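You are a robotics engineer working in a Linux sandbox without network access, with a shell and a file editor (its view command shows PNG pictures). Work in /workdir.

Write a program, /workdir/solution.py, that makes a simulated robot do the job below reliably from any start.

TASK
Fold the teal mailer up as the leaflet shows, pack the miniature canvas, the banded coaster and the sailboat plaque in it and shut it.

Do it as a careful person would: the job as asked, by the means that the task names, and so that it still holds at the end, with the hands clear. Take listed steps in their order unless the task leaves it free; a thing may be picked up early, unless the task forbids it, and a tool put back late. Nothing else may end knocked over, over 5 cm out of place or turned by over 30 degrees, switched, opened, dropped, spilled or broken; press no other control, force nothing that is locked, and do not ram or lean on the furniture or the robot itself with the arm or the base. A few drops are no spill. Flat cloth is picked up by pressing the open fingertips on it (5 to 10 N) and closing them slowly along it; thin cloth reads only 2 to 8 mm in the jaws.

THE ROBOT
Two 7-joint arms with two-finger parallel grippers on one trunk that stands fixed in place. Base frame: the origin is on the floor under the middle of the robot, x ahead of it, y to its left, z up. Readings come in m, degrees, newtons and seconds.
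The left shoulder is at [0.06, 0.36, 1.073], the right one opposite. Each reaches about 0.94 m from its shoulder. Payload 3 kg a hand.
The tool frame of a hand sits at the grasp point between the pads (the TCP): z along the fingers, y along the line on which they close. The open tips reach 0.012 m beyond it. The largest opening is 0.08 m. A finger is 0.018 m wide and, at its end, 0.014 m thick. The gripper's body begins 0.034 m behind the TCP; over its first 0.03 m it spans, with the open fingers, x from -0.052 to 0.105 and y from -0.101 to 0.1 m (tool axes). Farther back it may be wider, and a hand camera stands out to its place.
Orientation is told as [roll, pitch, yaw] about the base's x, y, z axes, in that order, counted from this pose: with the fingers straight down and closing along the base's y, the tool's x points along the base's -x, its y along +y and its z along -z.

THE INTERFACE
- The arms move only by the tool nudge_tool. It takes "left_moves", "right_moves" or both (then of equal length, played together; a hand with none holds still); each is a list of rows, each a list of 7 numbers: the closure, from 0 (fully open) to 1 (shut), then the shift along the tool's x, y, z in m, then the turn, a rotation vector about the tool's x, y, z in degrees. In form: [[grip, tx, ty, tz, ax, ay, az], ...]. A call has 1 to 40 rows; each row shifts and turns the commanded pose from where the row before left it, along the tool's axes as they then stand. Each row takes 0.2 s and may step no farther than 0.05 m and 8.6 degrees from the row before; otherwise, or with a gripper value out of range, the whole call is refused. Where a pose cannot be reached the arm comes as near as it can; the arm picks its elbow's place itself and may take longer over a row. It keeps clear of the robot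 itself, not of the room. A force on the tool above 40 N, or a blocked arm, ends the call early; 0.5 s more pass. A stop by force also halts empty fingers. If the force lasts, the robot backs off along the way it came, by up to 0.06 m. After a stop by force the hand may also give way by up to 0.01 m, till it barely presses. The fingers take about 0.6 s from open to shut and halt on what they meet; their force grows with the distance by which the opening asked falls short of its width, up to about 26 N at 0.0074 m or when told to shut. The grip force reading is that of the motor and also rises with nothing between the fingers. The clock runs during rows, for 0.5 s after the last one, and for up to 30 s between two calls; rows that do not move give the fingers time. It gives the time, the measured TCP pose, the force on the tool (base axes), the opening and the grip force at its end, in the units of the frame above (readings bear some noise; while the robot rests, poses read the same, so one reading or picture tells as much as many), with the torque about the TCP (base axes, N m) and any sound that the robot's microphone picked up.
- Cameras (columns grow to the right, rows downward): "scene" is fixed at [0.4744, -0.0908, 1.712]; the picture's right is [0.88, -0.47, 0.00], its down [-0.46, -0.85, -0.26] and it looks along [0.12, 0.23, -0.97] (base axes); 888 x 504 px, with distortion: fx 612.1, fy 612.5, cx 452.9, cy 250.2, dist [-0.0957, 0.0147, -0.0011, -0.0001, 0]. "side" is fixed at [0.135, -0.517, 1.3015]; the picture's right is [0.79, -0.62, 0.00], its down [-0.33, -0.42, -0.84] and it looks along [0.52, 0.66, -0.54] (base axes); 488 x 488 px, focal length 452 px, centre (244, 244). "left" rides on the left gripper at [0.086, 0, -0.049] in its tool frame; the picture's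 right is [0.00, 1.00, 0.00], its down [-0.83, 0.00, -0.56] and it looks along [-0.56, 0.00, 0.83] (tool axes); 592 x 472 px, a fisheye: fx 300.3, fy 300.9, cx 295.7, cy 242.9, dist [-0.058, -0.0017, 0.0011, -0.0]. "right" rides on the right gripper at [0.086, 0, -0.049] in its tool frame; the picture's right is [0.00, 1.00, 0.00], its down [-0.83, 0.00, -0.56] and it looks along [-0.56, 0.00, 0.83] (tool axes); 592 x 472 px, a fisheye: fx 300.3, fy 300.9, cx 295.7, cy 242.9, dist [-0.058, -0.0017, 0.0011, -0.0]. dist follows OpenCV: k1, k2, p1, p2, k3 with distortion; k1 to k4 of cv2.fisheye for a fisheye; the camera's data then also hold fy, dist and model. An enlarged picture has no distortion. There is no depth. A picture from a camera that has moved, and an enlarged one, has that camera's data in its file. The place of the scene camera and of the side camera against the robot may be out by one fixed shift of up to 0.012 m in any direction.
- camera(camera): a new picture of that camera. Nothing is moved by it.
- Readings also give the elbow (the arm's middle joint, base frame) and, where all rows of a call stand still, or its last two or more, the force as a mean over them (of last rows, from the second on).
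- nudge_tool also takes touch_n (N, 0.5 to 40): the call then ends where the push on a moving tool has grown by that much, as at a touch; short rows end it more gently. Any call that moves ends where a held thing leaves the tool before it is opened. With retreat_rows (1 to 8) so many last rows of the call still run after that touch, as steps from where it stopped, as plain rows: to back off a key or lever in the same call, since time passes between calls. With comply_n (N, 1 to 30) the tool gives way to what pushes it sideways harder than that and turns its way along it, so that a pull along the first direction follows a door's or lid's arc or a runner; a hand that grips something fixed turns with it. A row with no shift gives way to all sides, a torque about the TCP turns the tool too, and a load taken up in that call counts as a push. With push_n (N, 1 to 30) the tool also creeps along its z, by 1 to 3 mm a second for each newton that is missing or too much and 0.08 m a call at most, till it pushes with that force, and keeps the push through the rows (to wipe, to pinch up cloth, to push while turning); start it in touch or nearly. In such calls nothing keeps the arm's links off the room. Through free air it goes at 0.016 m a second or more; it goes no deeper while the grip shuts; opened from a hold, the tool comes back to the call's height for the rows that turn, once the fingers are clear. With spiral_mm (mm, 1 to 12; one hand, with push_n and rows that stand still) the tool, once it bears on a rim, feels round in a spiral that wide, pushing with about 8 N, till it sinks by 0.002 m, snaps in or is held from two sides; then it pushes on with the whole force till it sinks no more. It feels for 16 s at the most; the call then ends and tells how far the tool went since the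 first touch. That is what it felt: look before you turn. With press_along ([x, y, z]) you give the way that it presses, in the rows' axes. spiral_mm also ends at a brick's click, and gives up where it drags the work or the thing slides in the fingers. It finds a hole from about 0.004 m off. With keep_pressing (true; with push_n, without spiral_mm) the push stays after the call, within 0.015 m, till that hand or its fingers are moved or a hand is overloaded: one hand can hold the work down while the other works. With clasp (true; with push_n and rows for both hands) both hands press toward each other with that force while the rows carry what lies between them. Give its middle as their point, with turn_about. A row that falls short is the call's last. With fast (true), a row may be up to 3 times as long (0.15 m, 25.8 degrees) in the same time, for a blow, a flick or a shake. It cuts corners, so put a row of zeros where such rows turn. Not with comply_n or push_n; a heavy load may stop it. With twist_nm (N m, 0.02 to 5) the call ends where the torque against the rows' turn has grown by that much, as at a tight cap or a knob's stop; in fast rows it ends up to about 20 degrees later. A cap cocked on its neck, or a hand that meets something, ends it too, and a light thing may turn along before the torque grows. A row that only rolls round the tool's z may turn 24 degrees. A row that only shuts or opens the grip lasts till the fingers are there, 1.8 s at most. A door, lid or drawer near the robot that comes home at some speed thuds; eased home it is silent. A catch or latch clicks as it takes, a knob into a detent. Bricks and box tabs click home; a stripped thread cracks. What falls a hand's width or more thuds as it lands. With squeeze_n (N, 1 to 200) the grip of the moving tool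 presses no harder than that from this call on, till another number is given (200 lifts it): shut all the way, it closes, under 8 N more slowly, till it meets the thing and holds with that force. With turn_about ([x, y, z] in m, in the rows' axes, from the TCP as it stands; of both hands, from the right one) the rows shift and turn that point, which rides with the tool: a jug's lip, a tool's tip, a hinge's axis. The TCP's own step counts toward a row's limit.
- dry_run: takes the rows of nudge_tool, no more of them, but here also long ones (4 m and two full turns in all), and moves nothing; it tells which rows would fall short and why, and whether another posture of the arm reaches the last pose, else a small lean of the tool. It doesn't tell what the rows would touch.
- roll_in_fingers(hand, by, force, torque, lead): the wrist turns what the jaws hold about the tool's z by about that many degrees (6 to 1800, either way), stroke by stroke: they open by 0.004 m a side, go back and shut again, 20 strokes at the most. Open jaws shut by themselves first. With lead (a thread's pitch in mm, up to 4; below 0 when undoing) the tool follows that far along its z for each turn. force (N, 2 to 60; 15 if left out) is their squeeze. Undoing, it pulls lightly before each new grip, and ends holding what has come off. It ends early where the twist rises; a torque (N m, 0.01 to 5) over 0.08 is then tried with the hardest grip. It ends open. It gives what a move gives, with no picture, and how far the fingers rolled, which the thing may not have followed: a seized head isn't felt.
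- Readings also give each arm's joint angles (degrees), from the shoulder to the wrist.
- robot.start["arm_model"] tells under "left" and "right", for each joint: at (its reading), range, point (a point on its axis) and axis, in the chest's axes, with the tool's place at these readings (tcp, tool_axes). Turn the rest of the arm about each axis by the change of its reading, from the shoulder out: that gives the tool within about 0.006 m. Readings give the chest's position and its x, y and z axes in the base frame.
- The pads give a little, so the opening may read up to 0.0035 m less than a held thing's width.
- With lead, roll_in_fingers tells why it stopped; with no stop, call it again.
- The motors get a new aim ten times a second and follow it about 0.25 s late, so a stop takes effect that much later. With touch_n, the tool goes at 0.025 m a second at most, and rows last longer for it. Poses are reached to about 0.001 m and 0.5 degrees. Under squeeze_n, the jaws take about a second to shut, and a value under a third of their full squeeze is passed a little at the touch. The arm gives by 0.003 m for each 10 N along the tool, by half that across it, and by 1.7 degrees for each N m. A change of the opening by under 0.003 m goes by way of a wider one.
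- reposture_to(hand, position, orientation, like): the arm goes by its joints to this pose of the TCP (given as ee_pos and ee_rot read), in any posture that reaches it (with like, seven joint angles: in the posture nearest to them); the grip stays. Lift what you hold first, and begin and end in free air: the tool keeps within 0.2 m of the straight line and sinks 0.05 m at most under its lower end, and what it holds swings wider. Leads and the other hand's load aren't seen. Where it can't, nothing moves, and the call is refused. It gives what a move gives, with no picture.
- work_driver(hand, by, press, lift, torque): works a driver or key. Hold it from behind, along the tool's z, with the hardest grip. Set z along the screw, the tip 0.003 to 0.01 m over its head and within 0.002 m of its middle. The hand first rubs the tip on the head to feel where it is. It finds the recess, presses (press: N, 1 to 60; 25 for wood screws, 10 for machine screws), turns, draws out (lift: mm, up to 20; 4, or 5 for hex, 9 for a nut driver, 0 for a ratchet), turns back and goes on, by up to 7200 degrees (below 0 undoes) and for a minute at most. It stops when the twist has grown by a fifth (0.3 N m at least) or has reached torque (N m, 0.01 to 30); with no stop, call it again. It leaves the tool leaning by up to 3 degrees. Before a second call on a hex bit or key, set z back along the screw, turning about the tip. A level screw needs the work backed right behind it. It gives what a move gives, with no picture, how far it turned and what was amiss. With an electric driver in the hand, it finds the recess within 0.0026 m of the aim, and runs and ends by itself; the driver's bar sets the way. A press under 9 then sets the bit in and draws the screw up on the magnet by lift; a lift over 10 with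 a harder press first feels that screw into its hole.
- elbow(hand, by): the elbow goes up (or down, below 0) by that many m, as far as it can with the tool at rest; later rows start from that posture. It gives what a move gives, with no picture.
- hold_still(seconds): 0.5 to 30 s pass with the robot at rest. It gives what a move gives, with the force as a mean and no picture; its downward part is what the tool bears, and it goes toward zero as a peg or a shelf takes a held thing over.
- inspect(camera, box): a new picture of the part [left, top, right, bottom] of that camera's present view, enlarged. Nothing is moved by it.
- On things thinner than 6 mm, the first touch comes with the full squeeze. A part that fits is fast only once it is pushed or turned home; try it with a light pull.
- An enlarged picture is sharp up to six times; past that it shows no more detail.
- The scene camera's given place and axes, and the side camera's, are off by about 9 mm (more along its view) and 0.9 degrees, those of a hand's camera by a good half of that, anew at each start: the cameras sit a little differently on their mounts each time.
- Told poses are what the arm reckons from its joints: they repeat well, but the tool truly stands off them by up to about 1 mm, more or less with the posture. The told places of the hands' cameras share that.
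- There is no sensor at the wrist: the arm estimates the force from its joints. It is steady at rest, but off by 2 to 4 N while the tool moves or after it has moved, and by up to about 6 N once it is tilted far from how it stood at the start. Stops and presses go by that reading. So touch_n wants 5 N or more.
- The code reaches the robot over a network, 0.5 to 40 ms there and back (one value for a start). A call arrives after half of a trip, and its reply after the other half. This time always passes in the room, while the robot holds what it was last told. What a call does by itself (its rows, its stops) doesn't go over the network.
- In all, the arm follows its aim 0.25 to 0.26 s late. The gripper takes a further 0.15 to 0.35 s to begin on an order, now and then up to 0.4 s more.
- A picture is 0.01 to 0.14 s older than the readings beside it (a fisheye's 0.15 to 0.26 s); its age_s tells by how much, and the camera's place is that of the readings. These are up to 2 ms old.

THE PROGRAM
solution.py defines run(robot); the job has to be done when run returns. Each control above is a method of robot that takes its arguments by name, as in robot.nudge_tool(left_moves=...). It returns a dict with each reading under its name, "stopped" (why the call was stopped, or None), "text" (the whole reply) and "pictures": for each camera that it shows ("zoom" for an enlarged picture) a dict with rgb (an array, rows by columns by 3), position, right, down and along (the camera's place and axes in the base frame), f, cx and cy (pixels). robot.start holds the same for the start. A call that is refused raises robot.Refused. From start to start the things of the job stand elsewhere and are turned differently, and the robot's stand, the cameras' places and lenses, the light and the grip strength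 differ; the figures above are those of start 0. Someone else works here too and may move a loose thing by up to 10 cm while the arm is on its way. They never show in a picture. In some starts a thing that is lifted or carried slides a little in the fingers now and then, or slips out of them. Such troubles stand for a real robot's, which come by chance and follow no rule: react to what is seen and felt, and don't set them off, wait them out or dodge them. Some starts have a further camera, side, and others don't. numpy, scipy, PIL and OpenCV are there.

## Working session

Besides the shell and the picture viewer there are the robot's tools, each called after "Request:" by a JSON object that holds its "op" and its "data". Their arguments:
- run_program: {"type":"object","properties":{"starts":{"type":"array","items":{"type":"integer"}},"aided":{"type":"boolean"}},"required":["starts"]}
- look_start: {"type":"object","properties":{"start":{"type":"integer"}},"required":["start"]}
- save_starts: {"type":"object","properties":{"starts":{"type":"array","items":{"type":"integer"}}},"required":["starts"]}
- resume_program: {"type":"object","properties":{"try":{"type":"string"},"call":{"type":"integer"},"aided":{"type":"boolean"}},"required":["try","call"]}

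Start 0 reads:
t: 0.0
left_ee_pos: [0.5211, 0.1874, 1.0067]
left_ee_rot: [0.0, 0.0, 0.0]
left_wrist_force: [0.0, 0.0, 0.0]
left_wrist_torque: [0.0, 0.0, 0.0]
left_opening: 0.0799
left_gripper_force: 0.0
left_joint angles: [15.2, -4.8, 5.3, 134.3, 0.6, 50.5, 20.1]
left_elbow: [0.1108, 0.338, 1.3952]
right_ee_pos: [0.6311, -0.2772, 1.0771]
right_ee_rot: [0.0, 0.0, 0.0]
right_wrist_force: [0.0, 0.0, 0.0]
right_wrist_torque: [0.0, 0.0, 0.0]
right_opening: 0.0799
right_gripper_force: 0.0
right_joint angles: [5.1, 4.8, 3.3, 111.7, -0.3, 63.6, 8.5]
right_elbow: [0.168, -0.346, 1.3809]
chest position: [-0.0002, 0.0002, 1.0731]
chest axes: [[1.0, 0.0004, 0.0], [-0.0004, 1.0, 0.0], [0.0, 0.0, 1.0]]
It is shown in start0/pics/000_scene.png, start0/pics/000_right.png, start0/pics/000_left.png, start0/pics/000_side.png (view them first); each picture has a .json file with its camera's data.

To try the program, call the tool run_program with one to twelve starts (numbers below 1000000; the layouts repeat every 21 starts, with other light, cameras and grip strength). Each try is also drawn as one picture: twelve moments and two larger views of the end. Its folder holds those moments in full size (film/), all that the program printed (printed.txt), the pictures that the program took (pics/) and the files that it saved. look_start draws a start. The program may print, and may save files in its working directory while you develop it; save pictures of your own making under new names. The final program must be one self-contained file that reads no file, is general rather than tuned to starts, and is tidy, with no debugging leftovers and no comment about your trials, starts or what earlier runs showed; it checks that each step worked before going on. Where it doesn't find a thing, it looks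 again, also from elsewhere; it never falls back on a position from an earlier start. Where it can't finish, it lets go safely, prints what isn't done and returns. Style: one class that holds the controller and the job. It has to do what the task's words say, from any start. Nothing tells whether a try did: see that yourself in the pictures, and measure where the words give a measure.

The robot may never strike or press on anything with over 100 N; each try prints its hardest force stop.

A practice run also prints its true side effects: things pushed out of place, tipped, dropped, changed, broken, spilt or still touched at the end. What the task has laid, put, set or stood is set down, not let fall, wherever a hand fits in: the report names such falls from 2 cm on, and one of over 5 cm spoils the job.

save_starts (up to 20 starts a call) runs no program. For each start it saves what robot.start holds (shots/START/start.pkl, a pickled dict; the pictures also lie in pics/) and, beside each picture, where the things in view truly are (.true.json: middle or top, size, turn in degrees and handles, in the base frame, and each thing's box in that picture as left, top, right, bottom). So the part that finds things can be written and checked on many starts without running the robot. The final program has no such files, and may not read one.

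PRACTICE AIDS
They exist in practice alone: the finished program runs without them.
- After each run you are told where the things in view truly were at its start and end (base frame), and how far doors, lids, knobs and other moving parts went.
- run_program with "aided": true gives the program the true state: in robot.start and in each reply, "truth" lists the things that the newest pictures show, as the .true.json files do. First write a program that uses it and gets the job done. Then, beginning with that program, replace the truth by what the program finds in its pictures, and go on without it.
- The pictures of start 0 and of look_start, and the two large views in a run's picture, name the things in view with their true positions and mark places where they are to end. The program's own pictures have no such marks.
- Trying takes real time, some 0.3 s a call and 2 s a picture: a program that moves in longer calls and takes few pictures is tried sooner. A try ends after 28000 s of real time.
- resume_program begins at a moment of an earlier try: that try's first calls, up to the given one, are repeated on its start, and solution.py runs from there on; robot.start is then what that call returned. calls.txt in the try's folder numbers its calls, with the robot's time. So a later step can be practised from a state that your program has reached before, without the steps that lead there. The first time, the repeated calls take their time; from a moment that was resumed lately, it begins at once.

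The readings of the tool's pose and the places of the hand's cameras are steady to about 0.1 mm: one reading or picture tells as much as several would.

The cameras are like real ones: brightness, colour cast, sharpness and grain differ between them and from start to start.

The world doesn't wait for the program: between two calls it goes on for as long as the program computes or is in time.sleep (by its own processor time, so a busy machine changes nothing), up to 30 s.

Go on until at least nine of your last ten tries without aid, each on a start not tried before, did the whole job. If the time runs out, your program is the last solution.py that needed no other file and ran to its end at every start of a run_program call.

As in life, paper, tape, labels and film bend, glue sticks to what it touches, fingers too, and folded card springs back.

```bash
cd /workdir; ls -laR . | head -50; cat start0/pics/*.json; nproc; free -g
```

```text
.:
total 16
drwxr-xr-x  4 agent agent 4096 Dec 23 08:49 .
drwxr-xr-x 22 root  root  4096 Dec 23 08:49 ..
drwxr-xr-x  2 agent agent 4096 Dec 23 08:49 pics
drwxr-xr-x  3 agent agent 4096 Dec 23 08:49 start0

./pics:
total 8
drwxr-xr-x 2 agent agent 4096 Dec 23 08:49 .
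drwxr-xr-x 4 agent agent 4096 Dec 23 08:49 ..

./start0:
total 12
drwxr-xr-x 3 agent agent 4096 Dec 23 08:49 .
drwxr-xr-x 4 agent agent 4096 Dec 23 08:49 ..
drwxr-xr-x 2 agent agent 4096 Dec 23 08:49 pics

./start0/pics:
total 1800
drwxr-xr-x 2 agent agent   4096 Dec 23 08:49 .
drwxr-xr-x 3 agent agent   4096 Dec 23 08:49 ..
-rw-r--r-- 1 agent agent    266 Jan  1  1970 000_left.json
-rw-r--r-- 1 agent agent 395950 Jan  1  1970 000_left.png
-rw-r--r-- 1 agent agent    270 Jan  1  1970 000_right.json
-rw-r--r-- 1 agent agent 383907 Jan  1  1970 000_right.png
-rw-r--r-- 1 agent agent    275 Jan  1  1970 000_scene.json
-rw-r--r-- 1 agent agent 663262 Jan  1  1970 000_scene.png
-rw-r--r-- 1 agent agent    197 Jan  1  1970 000_side.json
-rw-r--r-- 1 agent agent 369471 Jan  1  1970 000_side.png
{"position": [0.4347, 0.1871, 1.0558], "right": [-0.0008, 1.0, 0.0], "down": [0.8268, 0.0007, 0.5626], "along": [0.5626, 0.0004, -0.8268], "f": 300.3, "cx": 295.7, "cy": 242.9, "fy": 300.9, "dist": [-0.058, -0.0017, 0.0011, -0.0], "model": "fisheye", "age_s": 0.248}{"position": [0.5451, -0.277, 1.1261], "right": [0.0002, 1.0, -0.0007], "down": [0.8267, 0.0002, 0.5626], "along": [0.5626, -0.0007, -0.8267], "f": 300.3, "cx": 295.7, "cy": 242.9, "fy": 300.9, "dist": [-0.058, -0.0017, 0.0011, -0.0], "model": "fisheye", "age_s": 0.169}{"position": [0.4744, -0.0908, 1.712], "right": [0.881, -0.4731, 0.0], "down": [-0.457, -0.8509, -0.259], "along": [0.1225, 0.2282, -0.9659], "f": 612.1, "cx": 452.9, "cy": 250.2, "fy": 612.5, "dist": [-0.0957, 0.0147, -0.0011, -0.0001, 0], "model": "radial", "age_s": 0.077}{"position": [0.135, -0.517, 1.3015], "right": [0.7874, -0.6164, 0.0], "down": [-0.3315, -0.4235, -0.8431], "along": [0.5196, 0.6639, -0.5378], "f": 451.7, "cx": 244.0, "cy": 244.0, "age_s":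 0.078}2
               total        used        free      shared  buff/cache   available
Mem:               3           0           3           0           0           3
Swap:              0           0           0
```

View /workdir/start0/pics/000_scene.png

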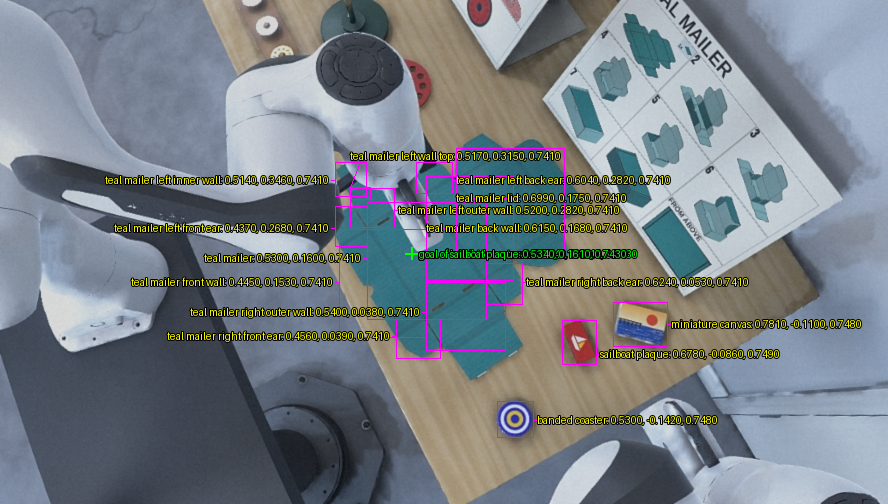

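View /workdir/start0/pics/000_right.png

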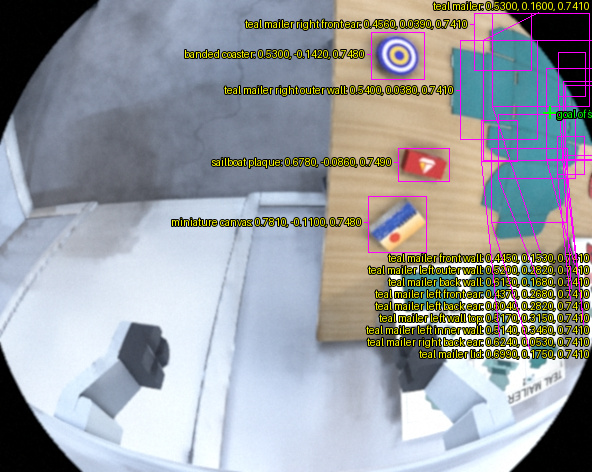

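View /workdir/start0/pics/000_left.png

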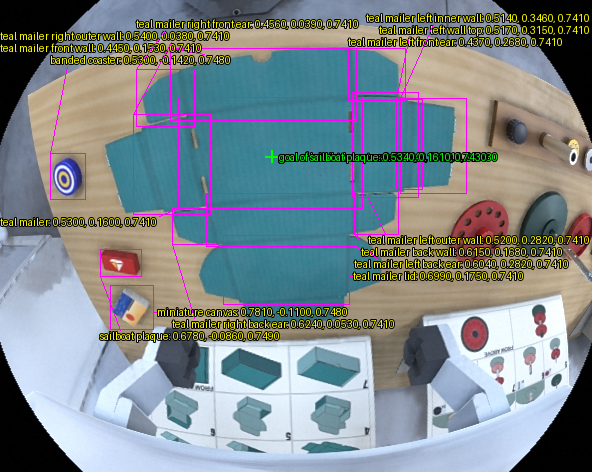

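View /workdir/start0/pics/000_side.png

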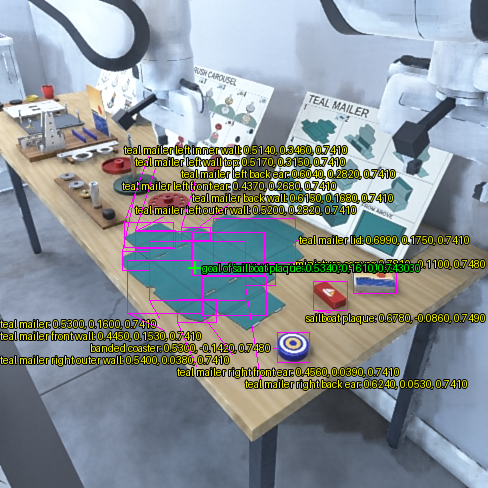

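Request:
{"op": "save_starts", "data": {"starts": [0,1,2,3,4,5,6,7,8,9,10,11,12,13,14,15,16,17,18,19]}}

```text
shots/0: start.pkl, pics/000_scene.true.json, pics/000_right.true.json, pics/000_left.true.json, pics/000_side.true.json
shots/1: start.pkl, pics/000_scene.true.json, pics/000_right.true.json, pics/000_left.true.json, pics/000_side.true.json
shots/2: start.pkl, pics/000_scene.true.json, pics/000_right.true.json, pics/000_left.true.json, pics/000_side.true.json
shots/3: start.pkl, pics/000_scene.true.json, pics/000_right.true.json, pics/000_left.true.json, pics/000_side.true.json
shots/4: start.pkl, pics/000_scene.true.json, pics/000_right.true.json, pics/000_left.true.json, pics/000_side.true.json
shots/5: start.pkl, pics/000_scene.true.json, pics/000_right.true.json, pics/000_left.true.json, pics/000_side.true.json
shots/6: start.pkl, pics/000_scene.true.json, pics/000_right.true.json, pics/000_left.true.json, pics/000_side.true.json
shots/7: start.pkl, pics/000_scene.true.json, pics/000_right.true.json, pics/000_left.true.json, pics/000_side.true.json
shots/8: start.pkl, pics/000_scene.true.json, pics/000_right.true.json, pics/000_left.true.json, pics/000_side.true.json
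shots/9: start.pkl, pics/000_scene.true.json, pics/000_right.true.json, pics/000_left.true.json, pics/000_side.true.json
shots/10: start.pkl, pics/000_scene.true.json, pics/000_right.true.json, pics/000_left.true.json, pics/000_side.true.json
shots/11: start.pkl, pics/000_scene.true.json, pics/000_right.true.json, pics/000_left.true.json, pics/000_side.true.json
shots/12: start.pkl, pics/000_scene.true.json, pics/000_right.true.json, pics/000_left.true.json, pics/000_side.true.json
shots/13: start.pkl, pics/000_scene.true.json, pics/000_right.true.json, pics/000_left.true.json, pics/000_side.true.json
shots/14: start.pkl, pics/000_scene.true.json, pics/000_right.true.json, pics/000_left.true.json, pics/000_side.true.json
shots/15: start.pkl, pics/000_scene.true.json, pics/000_right.true.json, pics/000_left.true.json, pics/000_side.true.json
shots/16: start.pkl, pics/000_scene.true.json, pics/000_right.true.json, pics/000_left.true.json, pics/000_side.true.json
shots/17: start.pkl, pics/000_scene.true.json, pics/000_right.true.json, pics/000_left.true.json, pics/000_side.true.json
shots/18: start.pkl, pics/000_scene.true.json, pics/000_right.true.json, pics/000_left.true.json, pics/000_side.true.json
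shots/19: start.pkl, pics/000_scene.true.json, pics/000_right.true.json, pics/000_left.true.json, pics/000_side.true.json
```

```bash
cd /workdir; ls -R shots | head -40; python3 -c "
import sys; print(sys.version)
import numpy, scipy, cv2, PIL; print(numpy.__version__, scipy.__version__, cv2.__version__, PIL.__version__)"; pip list 2>/dev/null
```

```text
shots:
0
1
10
11
12
13
14
15
16
17
18
19
2
3
4
5
6
7
8
9

shots/0:
pics
start.pkl

shots/0/pics:
000_left.json
000_left.png
000_left.true.json
000_right.json
000_right.png
000_right.true.json
000_scene.json
000_scene.png
000_scene.true.json
000_side.json
000_side.png
000_side.true.json

3.13.15 (main, Aug  5 2026, 12:25:43) [GCC 15.3.0]
2.3.5 1.16.1 4.12.0 12.3.0
```

```bash
cd /workdir; cat shots/0/pics/000_left.true.json; echo; python3 -c "
import pickle
d=pickle.load(open('shots/0/start.pkl','rb'))
for k,v in d.items():
    if k=='pictures':
        for c,p in v.items(): print(c,{a:(b.shape if hasattr(b,'shape') else b) for a,b in p.items()})
    else: print(k,':',v)
"
```

```text
{"time_s": 0.0, "things": [{"name": "teal mailer", "centre": [0.53, 0.16, 0.741], "size": [0.186, 0.113, 0.003], "yaw": -85.0, "tilt": 0, "foot_top_z": [0.74, 0.743], "box": [178, 97, 362, 208]}, {"name": "miniature canvas", "centre": [0.781, -0.11, 0.748], "size": [0.076, 0.052, 0.017], "yaw": -43.0, "tilt": 0, "foot_top_z": [0.74, 0.757], "box": [110, 285, 153, 329]}, {"name": "teal mailer inside", "top": [0.534, 0.161, 0.743], "size": [0.142, 0.086], "yaw": -85.0}, {"name": "banded coaster", "centre": [0.53, -0.142, 0.748], "size": [0.054, 0.054, 0.016], "yaw": 116.0, "tilt": 0, "foot_top_z": [0.74, 0.756], "box": [50, 153, 85, 199]}, {"name": "sailboat plaque", "centre": [0.678, -0.086, 0.749], "size": [0.064, 0.03, 0.018], "yaw":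 -98.0, "tilt": 0, "foot_top_z": [0.74, 0.758], "box": [100, 249, 141, 276]}, {"name": "teal mailer front wall", "centre": [0.445, 0.153, 0.741], "moves": "turns", "axis": [-0.08, 1.0, 0.0], "pivot": [0.474, 0.156, 0.741], "now": 0.0, "shut_open": [90.0, 0.0], "box": [170, 48, 356, 120]}, {"name": "teal mailer left outer wall", "centre": [0.52, 0.282, 0.741], "moves": "turns", "axis": [1.0, 0.08, 0.0], "pivot": [0.522, 0.253, 0.741], "now": -0.0, "shut_open": [90.0, 0.0], "box": [352, 92, 418, 197]}, {"name": "teal mailer back wall", "centre": [0.615, 0.168, 0.741], "moves": "turns", "axis": [0.08, -1.0, 0.0], "pivot": [0.586, 0.165, 0.741], "now": -0.0, "shut_open": [90.0, 0.0], "box": [206, 193, 357, 246]}, {"name": "teal mailer left front ear", "centre": [0.437, 0.268, 0.741], "handles": [[0.439, 0.287, 0.741]], "moves": "turns", "axis": [1.0, 0.08, 0.0], "pivot": [0.437, 0.243, 0.741], "now": -0.0, "shut_open": [90.0, 0.0], "box": [348, 48, 405, 100]}, {"name": "teal mailer left back ear", "centre": [0.604, 0.282, 0.741], "handles": [[0.599, 0.301, 0.741]], "moves": "turns", "axis": [1.0, 0.08, 0.0], "pivot": [0.608, 0.257, 0.741], "now": 0.0, "shut_open": [90.0, 0.0], "box": [354, 191, 398, 234]}, {"name": "teal mailer left wall top", "centre": [0.517, 0.315, 0.741], "moves": "turns", "axis": [1.0, 0.08, 0.0], "pivot": [0.517, 0.311, 0.741], "now": 0.0, "shut_open": [90.0, 0.0], "box": [396, 99, 422, 189]}, {"name": "teal mailer right outer wall", "centre": [0.54, 0.038, 0.741], "moves": "turns", "axis": [-1.0, -0.08, 0.0], "pivot": [0.538, 0.067, 0.741], "now": -0.0, "shut_open": [90.0, 0.0], "box": [133, 114, 210, 214]}, {"name": "teal mailer left inner wall", "centre": [0.514, 0.346, 0.741], "handles": [[0.513, 0.367, 0.741]], "moves": "turns", "axis": [1.0, 0.08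, 0.0], "pivot": [0.517, 0.318, 0.741], "now": 0.0, "shut_open": [90.0, 0.0], "box": [400, 98, 466, 193]}, {"name": "teal mailer right front ear", "centre": [0.456, 0.039, 0.741], "handles": [[0.461, 0.02, 0.741]], "moves": "turns", "axis": [-1.0, -0.08, 0.0], "pivot": [0.452, 0.063, 0.741], "now": -0.0, "shut_open": [90.0, 0.0], "box": [136, 69, 194, 126]}, {"name": "teal mailer right back ear", "centre": [0.624, 0.053, 0.741], "handles": [[0.621, 0.033, 0.741]], "moves": "turns", "axis": [-1.0, -0.08, 0.0], "pivot": [0.624, 0.078, 0.741], "now": 0.0, "shut_open": [90.0, 0.0], "box": [172, 208, 217, 244]}, {"name": "teal mailer lid", "centre": [0.699, 0.175, 0.741], "moves": "turns", "axis": [0.08, -1.0, 0.0], "pivot": [0.644, 0.17, 0.741], "now": -0.0, "shut_open": [90.0, 0.0], "box": [223, 235, 349, 304]}]}
stopped : None
text : t: 0.0
left_ee_pos: [0.5211, 0.1874, 1.0067]
left_ee_rot: [0.0, 0.0, 0.0]
left_wrist_force: [0.0, 0.0, 0.0]
left_wrist_torque: [0.0, 0.0, 0.0]
left_opening: 0.0799
left_gripper_force: 0.0
left_joint angles: [15.2, -4.8, 5.3, 134.3, 0.6, 50.5, 20.1]
left_elbow: [0.1108, 0.338, 1.3952]
right_ee_pos: [0.6311, -0.2772, 1.0771]
right_ee_rot: [0.0, 0.0, 0.0]
right_wrist_force: [0.0, 0.0, 0.0]
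right_wrist_torque: [0.0, 0.0, 0.0]
right_opening: 0.0799
right_gripper_force: 0.0
right_joint angles: [5.1, 4.8, 3.3, 111.7, -0.3, 63.6, 8.5]
right_elbow: [0.168, -0.346, 1.3809]
chest position: [-0.0002, 0.0002, 1.0731]
chest axes: [[1.0, 0.0004, 0.0], [-0.0004, 1.0, 0.0], [0.0, 0.0, 1.0]]
t : 0.0
left_ee_pos : [0.5211, 0.1874, 1.0067]
left_ee_rot : [0.0, 0.0, 0.0]
left_wrist_force : [0.0, 0.0, 0.0]
left_wrist_torque : [0.0, 0.0, 0.0]
left_opening : 0.0799
left_gripper_force : 0.0
left_joint angles : [15.2, -4.8, 5.3, 134.3, 0.6, 50.5, 20.1]
left_elbow : [0.1108, 0.338, 1.3952]
right_ee_pos : [0.6311, -0.2772, 1.0771]
right_ee_rot : [0.0, 0.0, 0.0]
right_wrist_force : [0.0, 0.0, 0.0]
right_wrist_torque : [0.0, 0.0, 0.0]
right_opening : 0.0799
right_gripper_force : 0.0
right_joint angles : [5.1, 4.8, 3.3, 111.7, -0.3, 63.6, 8.5]
right_elbow : [0.168, -0.346, 1.3809]
chest position : [-0.0002, 0.0002, 1.0731]
chest axes : [[1.0, 0.0004, 0.0], [-0.0004, 1.0, 0.0], [0.0, 0.0, 1.0]]
scene {'position': (3,), 'right': (3,), 'down': (3,), 'along': (3,), 'f': 612.1, 'cx': 452.9, 'cy': 250.2, 'fy': 612.5, 'dist': (5,), 'model': 'radial', 'age_s': 0.077, 'rgb': (504, 888, 3)}
right {'position': (3,), 'right': (3,), 'down': (3,), 'along': (3,), 'f': 300.3, 'cx': 295.7, 'cy': 242.9, 'fy': 300.9, 'dist': (4,), 'model': 'fisheye', 'age_s': 0.169, 'rgb': (472, 592, 3)}
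left {'position': (3,), 'right': (3,), 'down': (3,), 'along': (3,), 'f': 300.3, 'cx': 295.7, 'cy': 242.9, 'fy': 300.9, 'dist': (4,), 'model': 'fisheye', 'age_s': 0.248, 'rgb': (472, 592, 3)}
side {'position': (3,), 'right': (3,), 'down': (3,), 'along': (3,), 'f': 451.7, 'cx': 244.0, 'cy': 244.0, 'age_s': 0.078, 'rgb': (488, 488, 3)}
arm_model : {'left': {'at': [15.19, -4.78, 5.31, 134.3, 0.55, 50.49, 20.13], 'range': [[-164.0, 164.0], [-99.0, 99.0], [-164.0, 164.0], [6.0, 174.0], [-164.0, 164.0], [-33.0, 179.0], [-209.0, 119.0]], 'point': [[0.06, 0.36, 0.0], [0.06, 0.36, 0.0], [0.0346, 0.3669, 0.3149], [0.1116, 0.3381, 0.3217], [0.4387, 0.2174, 0.1409], [0.4387, 0.2174, 0.1409], [0.5213, 0.1871, 0.0338]], 'axis': [[0.0, 0.0, -1.0], [0.262, 0.9651, 0.0], [0.0804, -0.0218, -0.9965], [0.3499, 0.9367, 0.0077], [-0.7241, 0.2652, 0.6367], [0.3442, 0.9389, 0.0003], [0.0004, -0.0005, 1.0]], 'slides': [False, False, False, False, False, False, False], 'tcp': [0.5212, 0.1872, -0.0662], 'tool_axes': [[-1.0, 0.0, 0.0004], [0.0, 1.0, 0.0005], [-0.0004, 0.0005, -1.0]]}, 'right': {'at': [5.07, 4.77, 3.26, 111.66, -0.32, 63.61, 8.51], 'range': [[-164.0, 164.0], [-99.0, 99.0], [-164.0, 164.0], [6.0, 174.0], [-164.0, 164.0], [-33.0, 179.0], [-209.0, 119.0]], 'point': [[0.06, -0.36, 0.0], [0.06, -0.36, 0.0], [0.0862, -0.3577, 0.3149], [0.1675, -0.3457, 0.3081], [0.544, -0.2902, 0.2111], [0.544, -0.2902, 0.2111], [0.631, -0.2773, 0.104]], 'axis': [[0.0, 0.0, 1.0], [-0.0883, 0.9961, 0.0], [0.0828, 0.0073, 0.9965], [-0.1447, 0.9895, 0.0047], [0.8858, 0.1317, -0.445], [-0.1472, 0.9891, -0.0002], [-0.0005, -0.0003, -1.0]], 'slides': [False, False, False, False, False, False, False], 'tcp': [0.631, -0.2773, 0.004], 'tool_axes': [[-1.0, 0.0008, 0.0005], [0.0008, 1.0, -0.0003], [-0.0005, -0.0003,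 -1.0]]}}
```

Request:
{"op": "save_starts", "data": {"starts": [20,21,22,23,24,25,26,27,28,29,30,31,32,33,34,35,36,37,38,39]}}

```text
shots/20: start.pkl, pics/000_scene.true.json, pics/000_right.true.json, pics/000_left.true.json, pics/000_side.true.json
shots/21: start.pkl, pics/000_scene.true.json, pics/000_right.true.json, pics/000_left.true.json, pics/000_side.true.json
shots/22: start.pkl, pics/000_scene.true.json, pics/000_right.true.json, pics/000_left.true.json, pics/000_side.true.json
shots/23: start.pkl, pics/000_scene.true.json, pics/000_right.true.json, pics/000_left.true.json, pics/000_side.true.json
shots/24: start.pkl, pics/000_scene.true.json, pics/000_right.true.json, pics/000_left.true.json, pics/000_side.true.json
shots/25: start.pkl, pics/000_scene.true.json, pics/000_right.true.json, pics/000_left.true.json, pics/000_side.true.json
shots/26: start.pkl, pics/000_scene.true.json, pics/000_right.true.json, pics/000_left.true.json, pics/000_side.true.json
shots/27: start.pkl, pics/000_scene.true.json, pics/000_right.true.json, pics/000_left.true.json, pics/000_side.true.json
shots/28: start.pkl, pics/000_scene.true.json, pics/000_right.true.json, pics/000_left.true.json, pics/000_side.true.json
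shots/29: start.pkl, pics/000_scene.true.json, pics/000_right.true.json, pics/000_left.true.json, pics/000_side.true.json
shots/30: start.pkl, pics/000_scene.true.json, pics/000_right.true.json, pics/000_left.true.json, pics/000_side.true.json
shots/31: start.pkl, pics/000_scene.true.json, pics/000_right.true.json, pics/000_left.true.json, pics/000_side.true.json
shots/32: start.pkl, pics/000_scene.true.json, pics/000_right.true.json, pics/000_left.true.json, pics/000_side.true.json
shots/33: start.pkl, pics/000_scene.true.json, pics/000_right.true.json, pics/000_left.true.json, pics/000_side.true.json
shots/34: start.pkl, pics/000_scene.true.json, pics/000_right.true.json, pics/000_left.true.json, pics/000_side.true.json
shots/35: start.pkl, pics/000_scene.true.json, pics/000_right.true.json, pics/000_left.true.json, pics/000_side.true.json
shots/36: start.pkl, pics/000_scene.true.json, pics/000_right.true.json, pics/000_left.true.json, pics/000_side.true.json
shots/37: start.pkl, pics/000_scene.true.json, pics/000_right.true.json, pics/000_left.true.json, pics/000_side.true.json
shots/38: start.pkl, pics/000_scene.true.json, pics/000_right.true.json, pics/000_left.true.json, pics/000_side.true.json
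shots/39: start.pkl, pics/000_scene.true.json, pics/000_right.true.json, pics/000_left.true.json, pics/000_side.true.json
```

```bash
cd /workdir; mkdir -p v; cat > summ.py <<'E'
import json,glob,pickle,numpy as np
from PIL import Image, ImageDraw
for s in range(40):
    th={}
    for f in glob.glob(f'shots/{s}/pics/*.true.json'):
        for t in json.load(open(f))['things']: th[t['name']]=t
    d=pickle.load(open(f'shots/{s}/start.pkl','rb'))
    m=th.get('teal mailer')
    print(s,list(d['pictures']),'M',m['centre'],m['size'],m['yaw'],'| L',d['left_ee_pos'],d['left_ee_rot'],'R',d['right_ee_pos'],d['right_ee_rot'], d['chest position'])
    for n,t in th.items():
        if 'mailer' not in n: print('     ',n,t['centre'],t['size'],t['yaw'])
    if s<3: print([n for n in th if 'mailer' in n])
ims=[Image.fromarray(pickle.load(open(f'shots/{s}/start.pkl','rb'))['pictures']['scene']['rgb']) for s in range(21)]
for k in range(2):
    W=Image.new('RGB',(3*666,4*378))
    for i,im in enumerate(ims[k*12:(k+1)*12]):
        im=im.resize((666,378)); ImageDraw.Draw(im).text((5,5),str(k*12+i),fill=(255,0,0))
        W.paste(im,((i%3)*666,(i//3)*378))
    W.save(f'v/sheet{k}.png')
E
python3 summ.py
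```

```text
0 ['scene', 'right', 'left', 'side'] M [0.53, 0.16, 0.741] [0.186, 0.113, 0.003] -85.0 | L [0.5211, 0.1874, 1.0067] [0.0, 0.0, 0.0] R [0.6311, -0.2772, 1.0771] [0.0, 0.0, 0.0] [-0.0002, 0.0002, 1.0731]
      miniature canvas [0.781, -0.11, 0.748] [0.076, 0.052, 0.017] -43.0
      banded coaster [0.53, -0.142, 0.748] [0.054, 0.054, 0.016] 116.0
      sailboat plaque [0.678, -0.086, 0.749] [0.064, 0.03, 0.018] -98.0
['teal mailer', 'teal mailer inside', 'teal mailer front wall', 'teal mailer left outer wall', 'teal mailer back wall', 'teal mailer left front ear', 'teal mailer left back ear', 'teal mailer left wall top', 'teal mailer right outer wall', 'teal mailer left inner wall', 'teal mailer right front ear', 'teal mailer right back ear', 'teal mailer lid']
1 ['scene', 'right', 'left', 'side'] M [0.404, 0.127, 0.741] [0.186, 0.113, 0.003] -103.0 | L [0.6004, 0.2494, 1.0488] [0.0, 0.1, 0.0] R [0.6262, -0.26, 1.0083] [0.0, 0.0, 0.0] [0.0, -0.0001, 1.073]
      miniature canvas [0.464, -0.141, 0.748] [0.076, 0.052, 0.017] 70.0
      banded coaster [0.562, -0.166, 0.748] [0.054, 0.054, 0.016] -116.0
      sailboat plaque [0.626, -0.084, 0.749] [0.064, 0.03, 0.018] 150.0
      holed disc [0.535, 0.459, 0.75] [0.11, 0.11, 0.02] -90.0
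['teal mailer', 'teal mailer inside', 'teal mailer left lid wing', 'teal mailer left back ear', 'teal mailer left wall top', 'teal mailer left inner wall', 'teal mailer lid', 'teal mailer left outer wall', 'teal mailer back wall', 'teal mailer tuck flap', 'mailer leaflet', 'teal mailer right lid wing']
2 ['scene', 'right', 'left', 'side'] M [0.585, 0.11, 0.741] [0.186, 0.113, 0.003] 23.0 | L [0.58, 0.2034, 0.975] [0.0, 0.0, 0.0] R [0.6448, -0.2538, 0.992] [0.0, 0.1, 0.0] [0.0, 0.0, 1.073]
      miniature canvas [0.769, -0.124, 0.748] [0.076, 0.052, 0.017] -76.0
      banded coaster [0.613, -0.133, 0.748] [0.054, 0.054, 0.016] 173.0
      sailboat plaque [0.525, -0.132, 0.749] [0.064, 0.03, 0.018] 41.0
['teal mailer', 'teal mailer inside', 'teal mailer back wall', 'teal mailer right back ear', 'teal mailer lid', 'teal mailer right lid wing', 'teal mailer right outer wall', 'teal mailer left back ear', 'teal mailer right wall top', 'teal mailer left lid wing', 'teal mailer tuck flap', 'teal mailer front wall', 'teal mailer left outer wall']
3 ['scene', 'right', 'left', 'side'] M [0.465, 0.126, 0.741] [0.186, 0.113, 0.003] 26.0 | L [0.6299, 0.2675, 1.0691] [0.0, 0.1, 0.1] R [0.5542, -0.2574, 1.0579] [0.0, 0.0, 0.0] [-0.0001, -0.0, 1.073]
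      miniature canvas [0.7, -0.064, 0.748] [0.076, 0.052, 0.017] 99.0
      banded coaster [0.594, -0.056, 0.748] [0.054, 0.054, 0.016] 111.0
      sailboat plaque [0.509, -0.135, 0.749] [0.064, 0.03, 0.018] -11.0
      holed disc [0.585, 0.509, 0.75] [0.11, 0.11, 0.02] -90.0
4 ['scene', 'right', 'left', 'side'] M [0.405, 0.165, 0.741] [0.186, 0.113, 0.003] -60.0 | L [0.4923, 0.3002, 1.0538] [0.0, 0.0, 0.0] R [0.5272, -0.1278, 1.0177] [0.0, -0.1, -0.1] [0.0, 0.0001, 1.073]
      miniature canvas [0.628, 0.031, 0.748] [0.076, 0.052, 0.017] 78.0
      banded coaster [0.694, -0.065, 0.748] [0.054, 0.054, 0.016] -171.0
      sailboat plaque [0.433, -0.156, 0.749] [0.064, 0.03, 0.018] 130.0
      holed disc [0.535, 0.459, 0.75] [0.11, 0.11, 0.02] -90.0
5 ['scene', 'right', 'left', 'side'] M [0.668, 0.042, 0.741] [0.186, 0.113, 0.003] -152.0 | L [0.5147, 0.1815, 1.0792] [0.0, 0.0, 0.0] R [0.6205, -0.2967, 0.999] [0.0, 0.0, 0.0] [-0.0001, 0.0001, 1.0731]
      miniature canvas [0.689, -0.295, 0.748] [0.076, 0.052, 0.017] 144.0
      banded coaster [0.58, -0.223, 0.748] [0.054, 0.054, 0.016] -61.0
      sailboat plaque [0.435, -0.096, 0.749] [0.064, 0.03, 0.018] 19.0
6 ['scene', 'right', 'left', 'side'] M [0.556, 0.154, 0.741] [0.186, 0.113, 0.003] -153.0 | L [0.5009, 0.1896, 1.0197] [0.0, 0.0, 0.0] R [0.6039, -0.2577, 0.9967] [0.0, 0.0, 0.1] [0.0, 0.0, 1.0731]
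      miniature canvas [0.71, -0.176, 0.748] [0.076, 0.052, 0.017] -135.0
      banded coaster [0.439, -0.198, 0.748] [0.054, 0.054, 0.016] -29.0
      sailboat plaque [0.554, -0.176, 0.749] [0.064, 0.03, 0.018] 71.0
7 ['scene', 'right', 'left', 'side'] M [0.395, 0.149, 0.741] [0.186, 0.113, 0.003] -118.0 | L [0.6383, 0.2492, 0.9915] [0.0, 0.1, 0.0] R [0.6396, -0.2238, 1.0314] [0.0, 0.0, 0.0] [0.0001, 0.0002, 1.0729]
      miniature canvas [0.493, -0.161, 0.748] [0.076, 0.052, 0.017] -142.0
      banded coaster [0.552, -0.061, 0.748] [0.054, 0.054, 0.016] 154.0
      sailboat plaque [0.366, -0.127, 0.749] [0.064, 0.03, 0.018] -178.0
      holed disc [0.535, 0.459, 0.75] [0.11, 0.11, 0.02] -90.0
8 ['scene', 'right', 'left', 'side'] M [0.504, 0.18, 0.741] [0.186, 0.113, 0.003] -89.0 | L [0.6137, 0.2879, 1.068] [0.0, -0.1, 0.1] R [0.6008, -0.2524, 1.0043] [0.0, 0.0, 0.1] [-0.0002, 0.0, 1.0731]
      miniature canvas [0.714, -0.089, 0.748] [0.076, 0.052, 0.017] -118.0
      banded coaster [0.514, -0.156, 0.748] [0.054, 0.054, 0.016] 57.0
      sailboat plaque [0.439, -0.141, 0.749] [0.064, 0.03, 0.018] -77.0
      holed disc [0.635, 0.459, 0.75] [0.11, 0.11, 0.02] -90.0
9 ['scene', 'right', 'left', 'side'] M [0.386, 0.145, 0.741] [0.186, 0.113, 0.003] -97.0 | L [0.5167, 0.2804, 0.9723] [0.0, 0.0, 0.0] R [0.5641, -0.1811, 1.0235] [0.0, 0.0, 0.1] [-0.0, -0.0001, 1.0729]
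      miniature canvas [0.359, -0.134, 0.748] [0.076, 0.052, 0.017] 41.0
      banded coaster [0.556, -0.099, 0.748] [0.054, 0.054, 0.016] 23.0
      sailboat plaque [0.49, -0.12, 0.749] [0.064, 0.03, 0.018] 89.0
      holed disc [0.535, 0.459, 0.75] [0.11, 0.11, 0.02] -90.0
      top knob [0.37, 0.464, 0.76] [0.032, 0.032, 0.022] -90.0
10 ['scene', 'right', 'left', 'side'] M [0.48, 0.098, 0.741] [0.186, 0.113, 0.003] -39.0 | L [0.6136, 0.3269, 1.0325] [0.0, 0.0, 0.0] R [0.5078, -0.2206, 1.0459] [0.0, -0.1, 0.0] [-0.0001, 0.0001, 1.0729]
      miniature canvas [0.532, -0.133, 0.748] [0.076, 0.052, 0.017] -103.0
      banded coaster [0.314, 0.001, 0.748] [0.054, 0.054, 0.016] -166.0
      sailboat plaque [0.402, -0.101, 0.749] [0.064, 0.03, 0.018] -28.0
      holed disc [0.535, 0.459, 0.75] [0.11, 0.11, 0.02] -90.0
11 ['scene', 'right', 'left', 'side'] M [0.391, 0.138, 0.741] [0.186, 0.113, 0.003] -91.0 | L [0.517, 0.281, 1.0593] [0.0, 0.0, 0.0] R [0.588, -0.2147, 1.0764] [0.0, 0.0, 0.0] [0.0, 0.0001, 1.073]
      miniature canvas [0.67, -0.128, 0.748] [0.076, 0.052, 0.017] -156.0
      banded coaster [0.64, -0.042, 0.748] [0.054, 0.054, 0.016] 84.0
      sailboat plaque [0.455, -0.146, 0.749] [0.064, 0.03, 0.018] 91.0
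      holed disc [0.535, 0.459, 0.75] [0.11, 0.11, 0.02] -90.0
      top knob [0.37, 0.464, 0.76] [0.032, 0.032, 0.022] -90.0
12 ['scene', 'right', 'left', 'side'] M [0.454, 0.157, 0.741] [0.186, 0.113, 0.003] -129.0 | L [0.616, 0.2991, 1.0146] [0.0, 0.0, 0.0] R [0.4877, -0.1919, 1.0087] [0.0, 0.0, 0.0] [0.0002, 0.0001, 1.0728]
      miniature canvas [0.619, -0.118, 0.748] [0.076, 0.052, 0.017] -8.0
      banded coaster [0.41, -0.089, 0.748] [0.054, 0.054, 0.016] 73.0
      sailboat plaque [0.701, -0.103, 0.749] [0.064, 0.03, 0.018] 106.0
      holed disc [0.585, 0.509, 0.75] [0.11, 0.11, 0.02] -90.0
13 ['scene', 'right', 'left', 'side'] M [0.497, 0.156, 0.741] [0.186, 0.113, 0.003] -66.0 | L [0.5807, 0.2518, 1.0772] [0.0, 0.1, 0.0] R [0.5532, -0.1718, 1.0591] [-0.1, 0.1, 0.1] [0.0001, -0.0002, 1.0731]
      miniature canvas [0.676, -0.109, 0.748] [0.076, 0.052, 0.017] -105.0
      banded coaster [0.723, -0.016, 0.748] [0.054, 0.054, 0.016] -7.0
      sailboat plaque [0.465, -0.127, 0.749] [0.064, 0.03, 0.018] -78.0
14 ['scene', 'right', 'left', 'side'] M [0.491, 0.142, 0.741] [0.186, 0.113, 0.003] 160.0 | L [0.5042, 0.2518, 1.0659] [-0.1, 0.1, 0.2] R [0.5774, -0.2579, 1.0313] [0.0, -0.1, 0.1] [-0.0001, -0.0001, 1.0729]
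      miniature canvas [0.716, -0.147, 0.748] [0.076, 0.052, 0.017] 81.0
      banded coaster [0.659, -0.045, 0.748] [0.054, 0.054, 0.016] 147.0
      sailboat plaque [0.357, -0.169, 0.749] [0.064, 0.03, 0.018] -159.0
      holed disc [0.535, 0.459, 0.75] [0.11, 0.11, 0.02] -90.0
15 ['scene', 'right', 'left', 'side'] M [0.627, 0.126, 0.741] [0.186, 0.113, 0.003] -135.0 | L [0.5772, 0.2257, 1.0016] [0.0, 0.0, 0.0] R [0.5818, -0.1934, 1.0297] [0.0, 0.0, 0.0] [-0.0, -0.0002, 1.073]
      miniature canvas [0.643, -0.197, 0.748] [0.076, 0.052, 0.017] -137.0
      banded coaster [0.539, -0.149, 0.748] [0.054, 0.054, 0.016] 45.0
      sailboat plaque [0.46, -0.086, 0.749] [0.064, 0.03, 0.018] 117.0
16 ['scene', 'right', 'left', 'side'] M [0.505, 0.123, 0.741] [0.186, 0.113, 0.003] 40.0 | L [0.5858, 0.2547, 1.0163] [0.0, 0.0, 0.1] R [0.5603, -0.191, 0.9928] [0.0, 0.0, 0.0] [-0.0001, -0.0002, 1.073]
      miniature canvas [0.73, 0.046, 0.748] [0.076, 0.052, 0.017] 128.0
      banded coaster [0.589, -0.121, 0.748] [0.054, 0.054, 0.016] 90.0
      sailboat plaque [0.608, -0.039, 0.749] [0.064, 0.03, 0.018] 149.0
17 ['scene', 'right', 'left', 'side'] M [0.418, 0.178, 0.741] [0.186, 0.113, 0.003] -72.0 | L [0.5388, 0.2239, 1.0802] [0.0, 0.0, 0.1] R [0.6036, -0.2471, 1.025] [0.0, 0.0, 0.0] [0.0001, 0.0, 1.073]
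      miniature canvas [0.662, -0.077, 0.748] [0.076, 0.052, 0.017] -132.0
      banded coaster [0.352, -0.106, 0.748] [0.054, 0.054, 0.016] -166.0
      sailboat plaque [0.582, -0.18, 0.749] [0.064, 0.03, 0.018] 66.0
18 ['scene', 'right', 'left', 'side'] M [0.602, 0.091, 0.741] [0.186, 0.113, 0.003] -128.0 | L [0.5652, 0.2123, 1.064] [0.0, 0.0, 0.0] R [0.6291, -0.2607, 1.0531] [0.0, -0.1, 0.0] [0.0001, -0.0, 1.0729]
      miniature canvas [0.639, -0.168, 0.748] [0.076, 0.052, 0.017] -139.0
      banded coaster [0.552, -0.208, 0.748] [0.054, 0.054, 0.016] -58.0
      sailboat plaque [0.426, 0.029, 0.749] [0.064, 0.03, 0.018] -66.0
19 ['scene', 'right', 'left', 'side'] M [0.595, 0.129, 0.741] [0.186, 0.113, 0.003] -115.0 | L [0.5744, 0.1864, 1.0476] [0.0, 0.0, 0.0] R [0.5928, -0.2979, 1.0256] [0.0, 0.1, 0.0] [0.0001, -0.0001, 1.073]
      miniature canvas [0.733, -0.147, 0.748] [0.076, 0.052, 0.017] -53.0
      banded coaster [0.636, -0.167, 0.748] [0.054, 0.054, 0.016] -79.0
      sailboat plaque [0.547, -0.138, 0.749] [0.064, 0.03, 0.018] 7.0
20 ['scene', 'right', 'left', 'side'] M [0.386, 0.165, 0.741] [0.186, 0.113, 0.003] -75.0 | L [0.6144, 0.2674, 0.9772] [0.0, 0.1, 0.1] R [0.614, -0.2488, 1.075] [0.0, 0.0, 0.0] [-0.0001, 0.0002, 1.073]
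      miniature canvas [0.47, -0.142, 0.748] [0.076, 0.052, 0.017] -87.0
      banded coaster [0.597, -0.092, 0.748] [0.054, 0.054, 0.016] 160.0
      sailboat plaque [0.362, -0.129, 0.749] [0.064, 0.03, 0.018] -160.0
      holed disc [0.535, 0.459, 0.75] [0.11, 0.11, 0.02] -90.0
21 ['scene', 'right', 'left', 'side'] M [0.53, 0.16, 0.741] [0.186, 0.113, 0.003] -85.0 | L [0.5004, 0.2648, 1.0207] [0.0, 0.0, 0.0] R [0.6145, -0.237, 1.0395] [0.0, 0.0, 0.1] [-0.0001, -0.0, 1.0728]
      miniature canvas [0.781, -0.11, 0.748] [0.076, 0.052, 0.017] -43.0
      banded coaster [0.53, -0.142, 0.748] [0.054, 0.054, 0.016] 116.0
      sailboat plaque [0.678, -0.086, 0.749] [0.064, 0.03, 0.018] -98.0
      top knob [0.47, 0.464, 0.76] [0.032, 0.032, 0.022] -90.0
      spacer tube [0.47, 0.538, 0.787] [0.022, 0.022, 0.06] -90.0
22 ['scene', 'right', 'left', 'side'] M [0.404, 0.127, 0.741] [0.186, 0.113, 0.003] -103.0 | L [0.6109, 0.2003, 1.0622] [0.0, 0.0, 0.1] R [0.481, -0.1969, 1.0696] [0.1, -0.2, 0.1] [0.0, 0.0001, 1.073]
      miniature canvas [0.464, -0.141, 0.748] [0.076, 0.052, 0.017] 70.0
      banded coaster [0.562, -0.166, 0.748] [0.054, 0.054, 0.016] -116.0
      sailboat plaque [0.626, -0.084, 0.749] [0.064, 0.03, 0.018] 150.0
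23 ['scene', 'right', 'left', 'side'] M [0.585, 0.11, 0.741] [0.186, 0.113, 0.003] 23.0 | L [0.4975, 0.2112, 1.0626] [0.0, 0.2, 0.1] R [0.5606, -0.2503, 0.9735] [0.0, 0.0, 0.0] [-0.0, 0.0001, 1.0729]
      miniature canvas [0.769, -0.124, 0.748] [0.076, 0.052, 0.017] -76.0
      banded coaster [0.613, -0.133, 0.748] [0.054, 0.054, 0.016] 173.0
      sailboat plaque [0.525, -0.132, 0.749] [0.064, 0.03, 0.018] 41.0
24 ['scene', 'right', 'left', 'side'] M [0.465, 0.126, 0.741] [0.186, 0.113, 0.003] 26.0 | L [0.5543, 0.2006, 1.0263] [0.0, 0.0, 0.2] R [0.5555, -0.2077, 1.0426] [0.0, 0.0, 0.0] [-0.0001, 0.0, 1.0731]
      miniature canvas [0.7, -0.064, 0.748] [0.076, 0.052, 0.017] 99.0
      banded coaster [0.594, -0.056, 0.748] [0.054, 0.054, 0.016] 111.0
      sailboat plaque [0.509, -0.135, 0.749] [0.064, 0.03, 0.018] -11.0
25 ['scene', 'right', 'left', 'side'] M [0.405, 0.165, 0.741] [0.186, 0.113, 0.003] -60.0 | L [0.6166, 0.2984, 0.9794] [0.0, 0.0, 0.0] R [0.5169, -0.1614, 1.0791] [-0.1, -0.1, 0.0] [0.0001, -0.0002, 1.073]
      miniature canvas [0.628, 0.031, 0.748] [0.076, 0.052, 0.017] 78.0
      banded coaster [0.694, -0.065, 0.748] [0.054, 0.054, 0.016] -171.0
      sailboat plaque [0.433, -0.156, 0.749] [0.064, 0.03, 0.018] 130.0
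      holed disc [0.535, 0.459, 0.75] [0.11, 0.11, 0.02] -90.0
      top knob [0.37, 0.464, 0.76] [0.032, 0.032, 0.022] -90.0
26 ['scene', 'right', 'left', 'side'] M [0.668, 0.042, 0.741] [0.186, 0.113, 0.003] -152.0 | L [0.5968, 0.1785, 1.0662] [0.0, -0.1, 0.0] R [0.4916, -0.2601, 1.045] [0.0, 0.1, 0.0] [0.0001, 0.0001, 1.0729]
      miniature canvas [0.689, -0.296, 0.748] [0.076, 0.052, 0.017] 143.0
      banded coaster [0.58, -0.223, 0.748] [0.054, 0.054, 0.016] -61.0
      sailboat plaque [0.435, -0.096, 0.749] [0.064, 0.03, 0.018] 19.0
27 ['scene', 'right', 'left', 'side'] M [0.556, 0.154, 0.741] [0.186, 0.113, 0.003] -153.0 | L [0.5391, 0.1567, 1.0721] [0.0, 0.0, 0.0] R [0.6109, -0.297, 0.9961] [0.0, 0.0, 0.0] [0.0001, -0.0, 1.073]
      miniature canvas [0.71, -0.176, 0.748] [0.076, 0.052, 0.017] -135.0
      banded coaster [0.439, -0.198, 0.748] [0.054, 0.054, 0.016] -29.0
      sailboat plaque [0.554, -0.176, 0.749] [0.064, 0.03, 0.018] 71.0
28 ['scene', 'right', 'left', 'side'] M [0.395, 0.149, 0.741] [0.186, 0.113, 0.003] -118.0 | L [0.4732, 0.2428, 1.029] [0.0, 0.0, 0.0] R [0.5856, -0.2288, 1.0023] [0.1, 0.1, 0.0] [0.0001, -0.0, 1.073]
      miniature canvas [0.493, -0.161, 0.748] [0.076, 0.052, 0.017] -142.0
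      banded coaster [0.552, -0.061, 0.748] [0.054, 0.054, 0.016] 154.0
      sailboat plaque [0.366, -0.127, 0.749] [0.064, 0.03, 0.018] -178.0
      top knob [0.37, 0.464, 0.76] [0.032, 0.032, 0.022] -90.0
29 ['scene', 'right', 'left', 'side'] M [0.504, 0.18, 0.741] [0.186, 0.113, 0.003] -89.0 | L [0.5445, 0.2883, 1.0277] [0.0, 0.1, 0.0] R [0.6362, -0.1838, 1.0577] [0.0, 0.0, 0.1] [-0.0001, -0.0001, 1.0731]
      miniature canvas [0.714, -0.089, 0.748] [0.076, 0.052, 0.017] -118.0
      banded coaster [0.514, -0.156, 0.748] [0.054, 0.054, 0.016] 57.0
      sailboat plaque [0.439, -0.141, 0.749] [0.064, 0.03, 0.018] -77.0
      top knob [0.47, 0.464, 0.76] [0.032, 0.032, 0.022] -90.0
      holed disc [0.635, 0.459, 0.75] [0.11, 0.11, 0.02] -90.0
30 ['scene', 'right', 'left', 'side'] M [0.386, 0.145, 0.741] [0.186, 0.113, 0.003] -97.0 | L [0.5981, 0.2984, 1.0366] [0.0, 0.0, 0.0] R [0.5141, -0.2281, 1.0783] [0.0, 0.0, 0.0] [-0.0, 0.0, 1.0729]
      miniature canvas [0.359, -0.134, 0.748] [0.076, 0.052, 0.017] 41.0
      banded coaster [0.556, -0.099, 0.748] [0.054, 0.054, 0.016] 23.0
      sailboat plaque [0.49, -0.12, 0.749] [0.064, 0.03, 0.018] 89.0
      holed disc [0.535, 0.459, 0.75] [0.11, 0.11, 0.02] -90.0
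      top knob [0.37, 0.464, 0.76] [0.032, 0.032, 0.022] -90.0
31 ['scene', 'right', 'left', 'side'] M [0.48, 0.098, 0.741] [0.186, 0.113, 0.003] -39.0 | L [0.6071, 0.2769, 1.0016] [0.0, 0.0, 0.0] R [0.527, -0.1906, 0.9898] [0.0, 0.1, 0.0] [0.0002, 0.0001, 1.073]
      miniature canvas [0.532, -0.133, 0.748] [0.076, 0.052, 0.017] -103.0
      banded coaster [0.314, 0.001, 0.748] [0.054, 0.054, 0.016] -166.0
      sailboat plaque [0.402, -0.101, 0.749] [0.064, 0.03, 0.018] -28.0
      holed disc [0.535, 0.459, 0.75] [0.11, 0.11, 0.02] -90.0
32 ['scene', 'right', 'left', 'side'] M [0.391, 0.138, 0.741] [0.186, 0.113, 0.003] -91.0 | L [0.4756, 0.2568, 1.0538] [0.1, -0.1, 0.0] R [0.5449, -0.1814, 0.9765] [0.0, 0.0, 0.0] [0.0001, 0.0, 1.073]
      miniature canvas [0.67, -0.128, 0.748] [0.076, 0.052, 0.017] -156.0
      banded coaster [0.64, -0.042, 0.748] [0.054, 0.054, 0.016] 84.0
      sailboat plaque [0.455, -0.146, 0.749] [0.064, 0.03, 0.018] 91.0
33 ['scene', 'right', 'left', 'side'] M [0.454, 0.157, 0.741] [0.186, 0.113, 0.003] -129.0 | L [0.5307, 0.1985, 1.0215] [0.0, 0.0, 0.1] R [0.6296, -0.2701, 1.0631] [0.0, 0.0, 0.0] [0.0002, -0.0001, 1.0728]
      miniature canvas [0.619, -0.118, 0.748] [0.076, 0.052, 0.017] -8.0
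      banded coaster [0.41, -0.089, 0.748] [0.054, 0.054, 0.016] 73.0
      sailboat plaque [0.701, -0.102, 0.749] [0.064, 0.03, 0.018] 106.0
34 ['scene', 'right', 'left', 'side'] M [0.497, 0.156, 0.741] [0.186, 0.113, 0.003] -66.0 | L [0.5248, 0.2495, 1.0054] [0.0, 0.0, 0.1] R [0.6036, -0.2305, 0.9845] [0.0, 0.0, 0.0] [-0.0001, -0.0, 1.073]
      miniature canvas [0.676, -0.109, 0.748] [0.076, 0.052, 0.017] -105.0
      banded coaster [0.723, -0.016, 0.748] [0.054, 0.054, 0.016] -7.0
      sailboat plaque [0.465, -0.127, 0.749] [0.064, 0.03, 0.018] -78.0
35 ['scene', 'right', 'left', 'side'] M [0.491, 0.142, 0.741] [0.186, 0.113, 0.003] 160.0 | L [0.5749, 0.1911, 1.0659] [0.0, 0.0, 0.0] R [0.6529, -0.2454, 1.0201] [0.0, 0.0, 0.1] [0.0001, -0.0001, 1.0729]
      miniature canvas [0.716, -0.147, 0.748] [0.076, 0.052, 0.017] 81.0
      banded coaster [0.659, -0.045, 0.748] [0.054, 0.054, 0.016] 147.0
      sailboat plaque [0.357, -0.169, 0.749] [0.064, 0.03, 0.018] -159.0Traceback (most recent call last):
  File "/workdir/summ.py", line 11, in <module>
    if 'mailer' not in n: print('     ',n,t['centre'],t['size'],t['yaw'])
                                                      ~^^^^^^^^
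KeyError: 'size'
```

View /workdir/v/sheet0.png

```text
The path /workdir/v/sheet0.png does not exist. Please provide a valid path.
```

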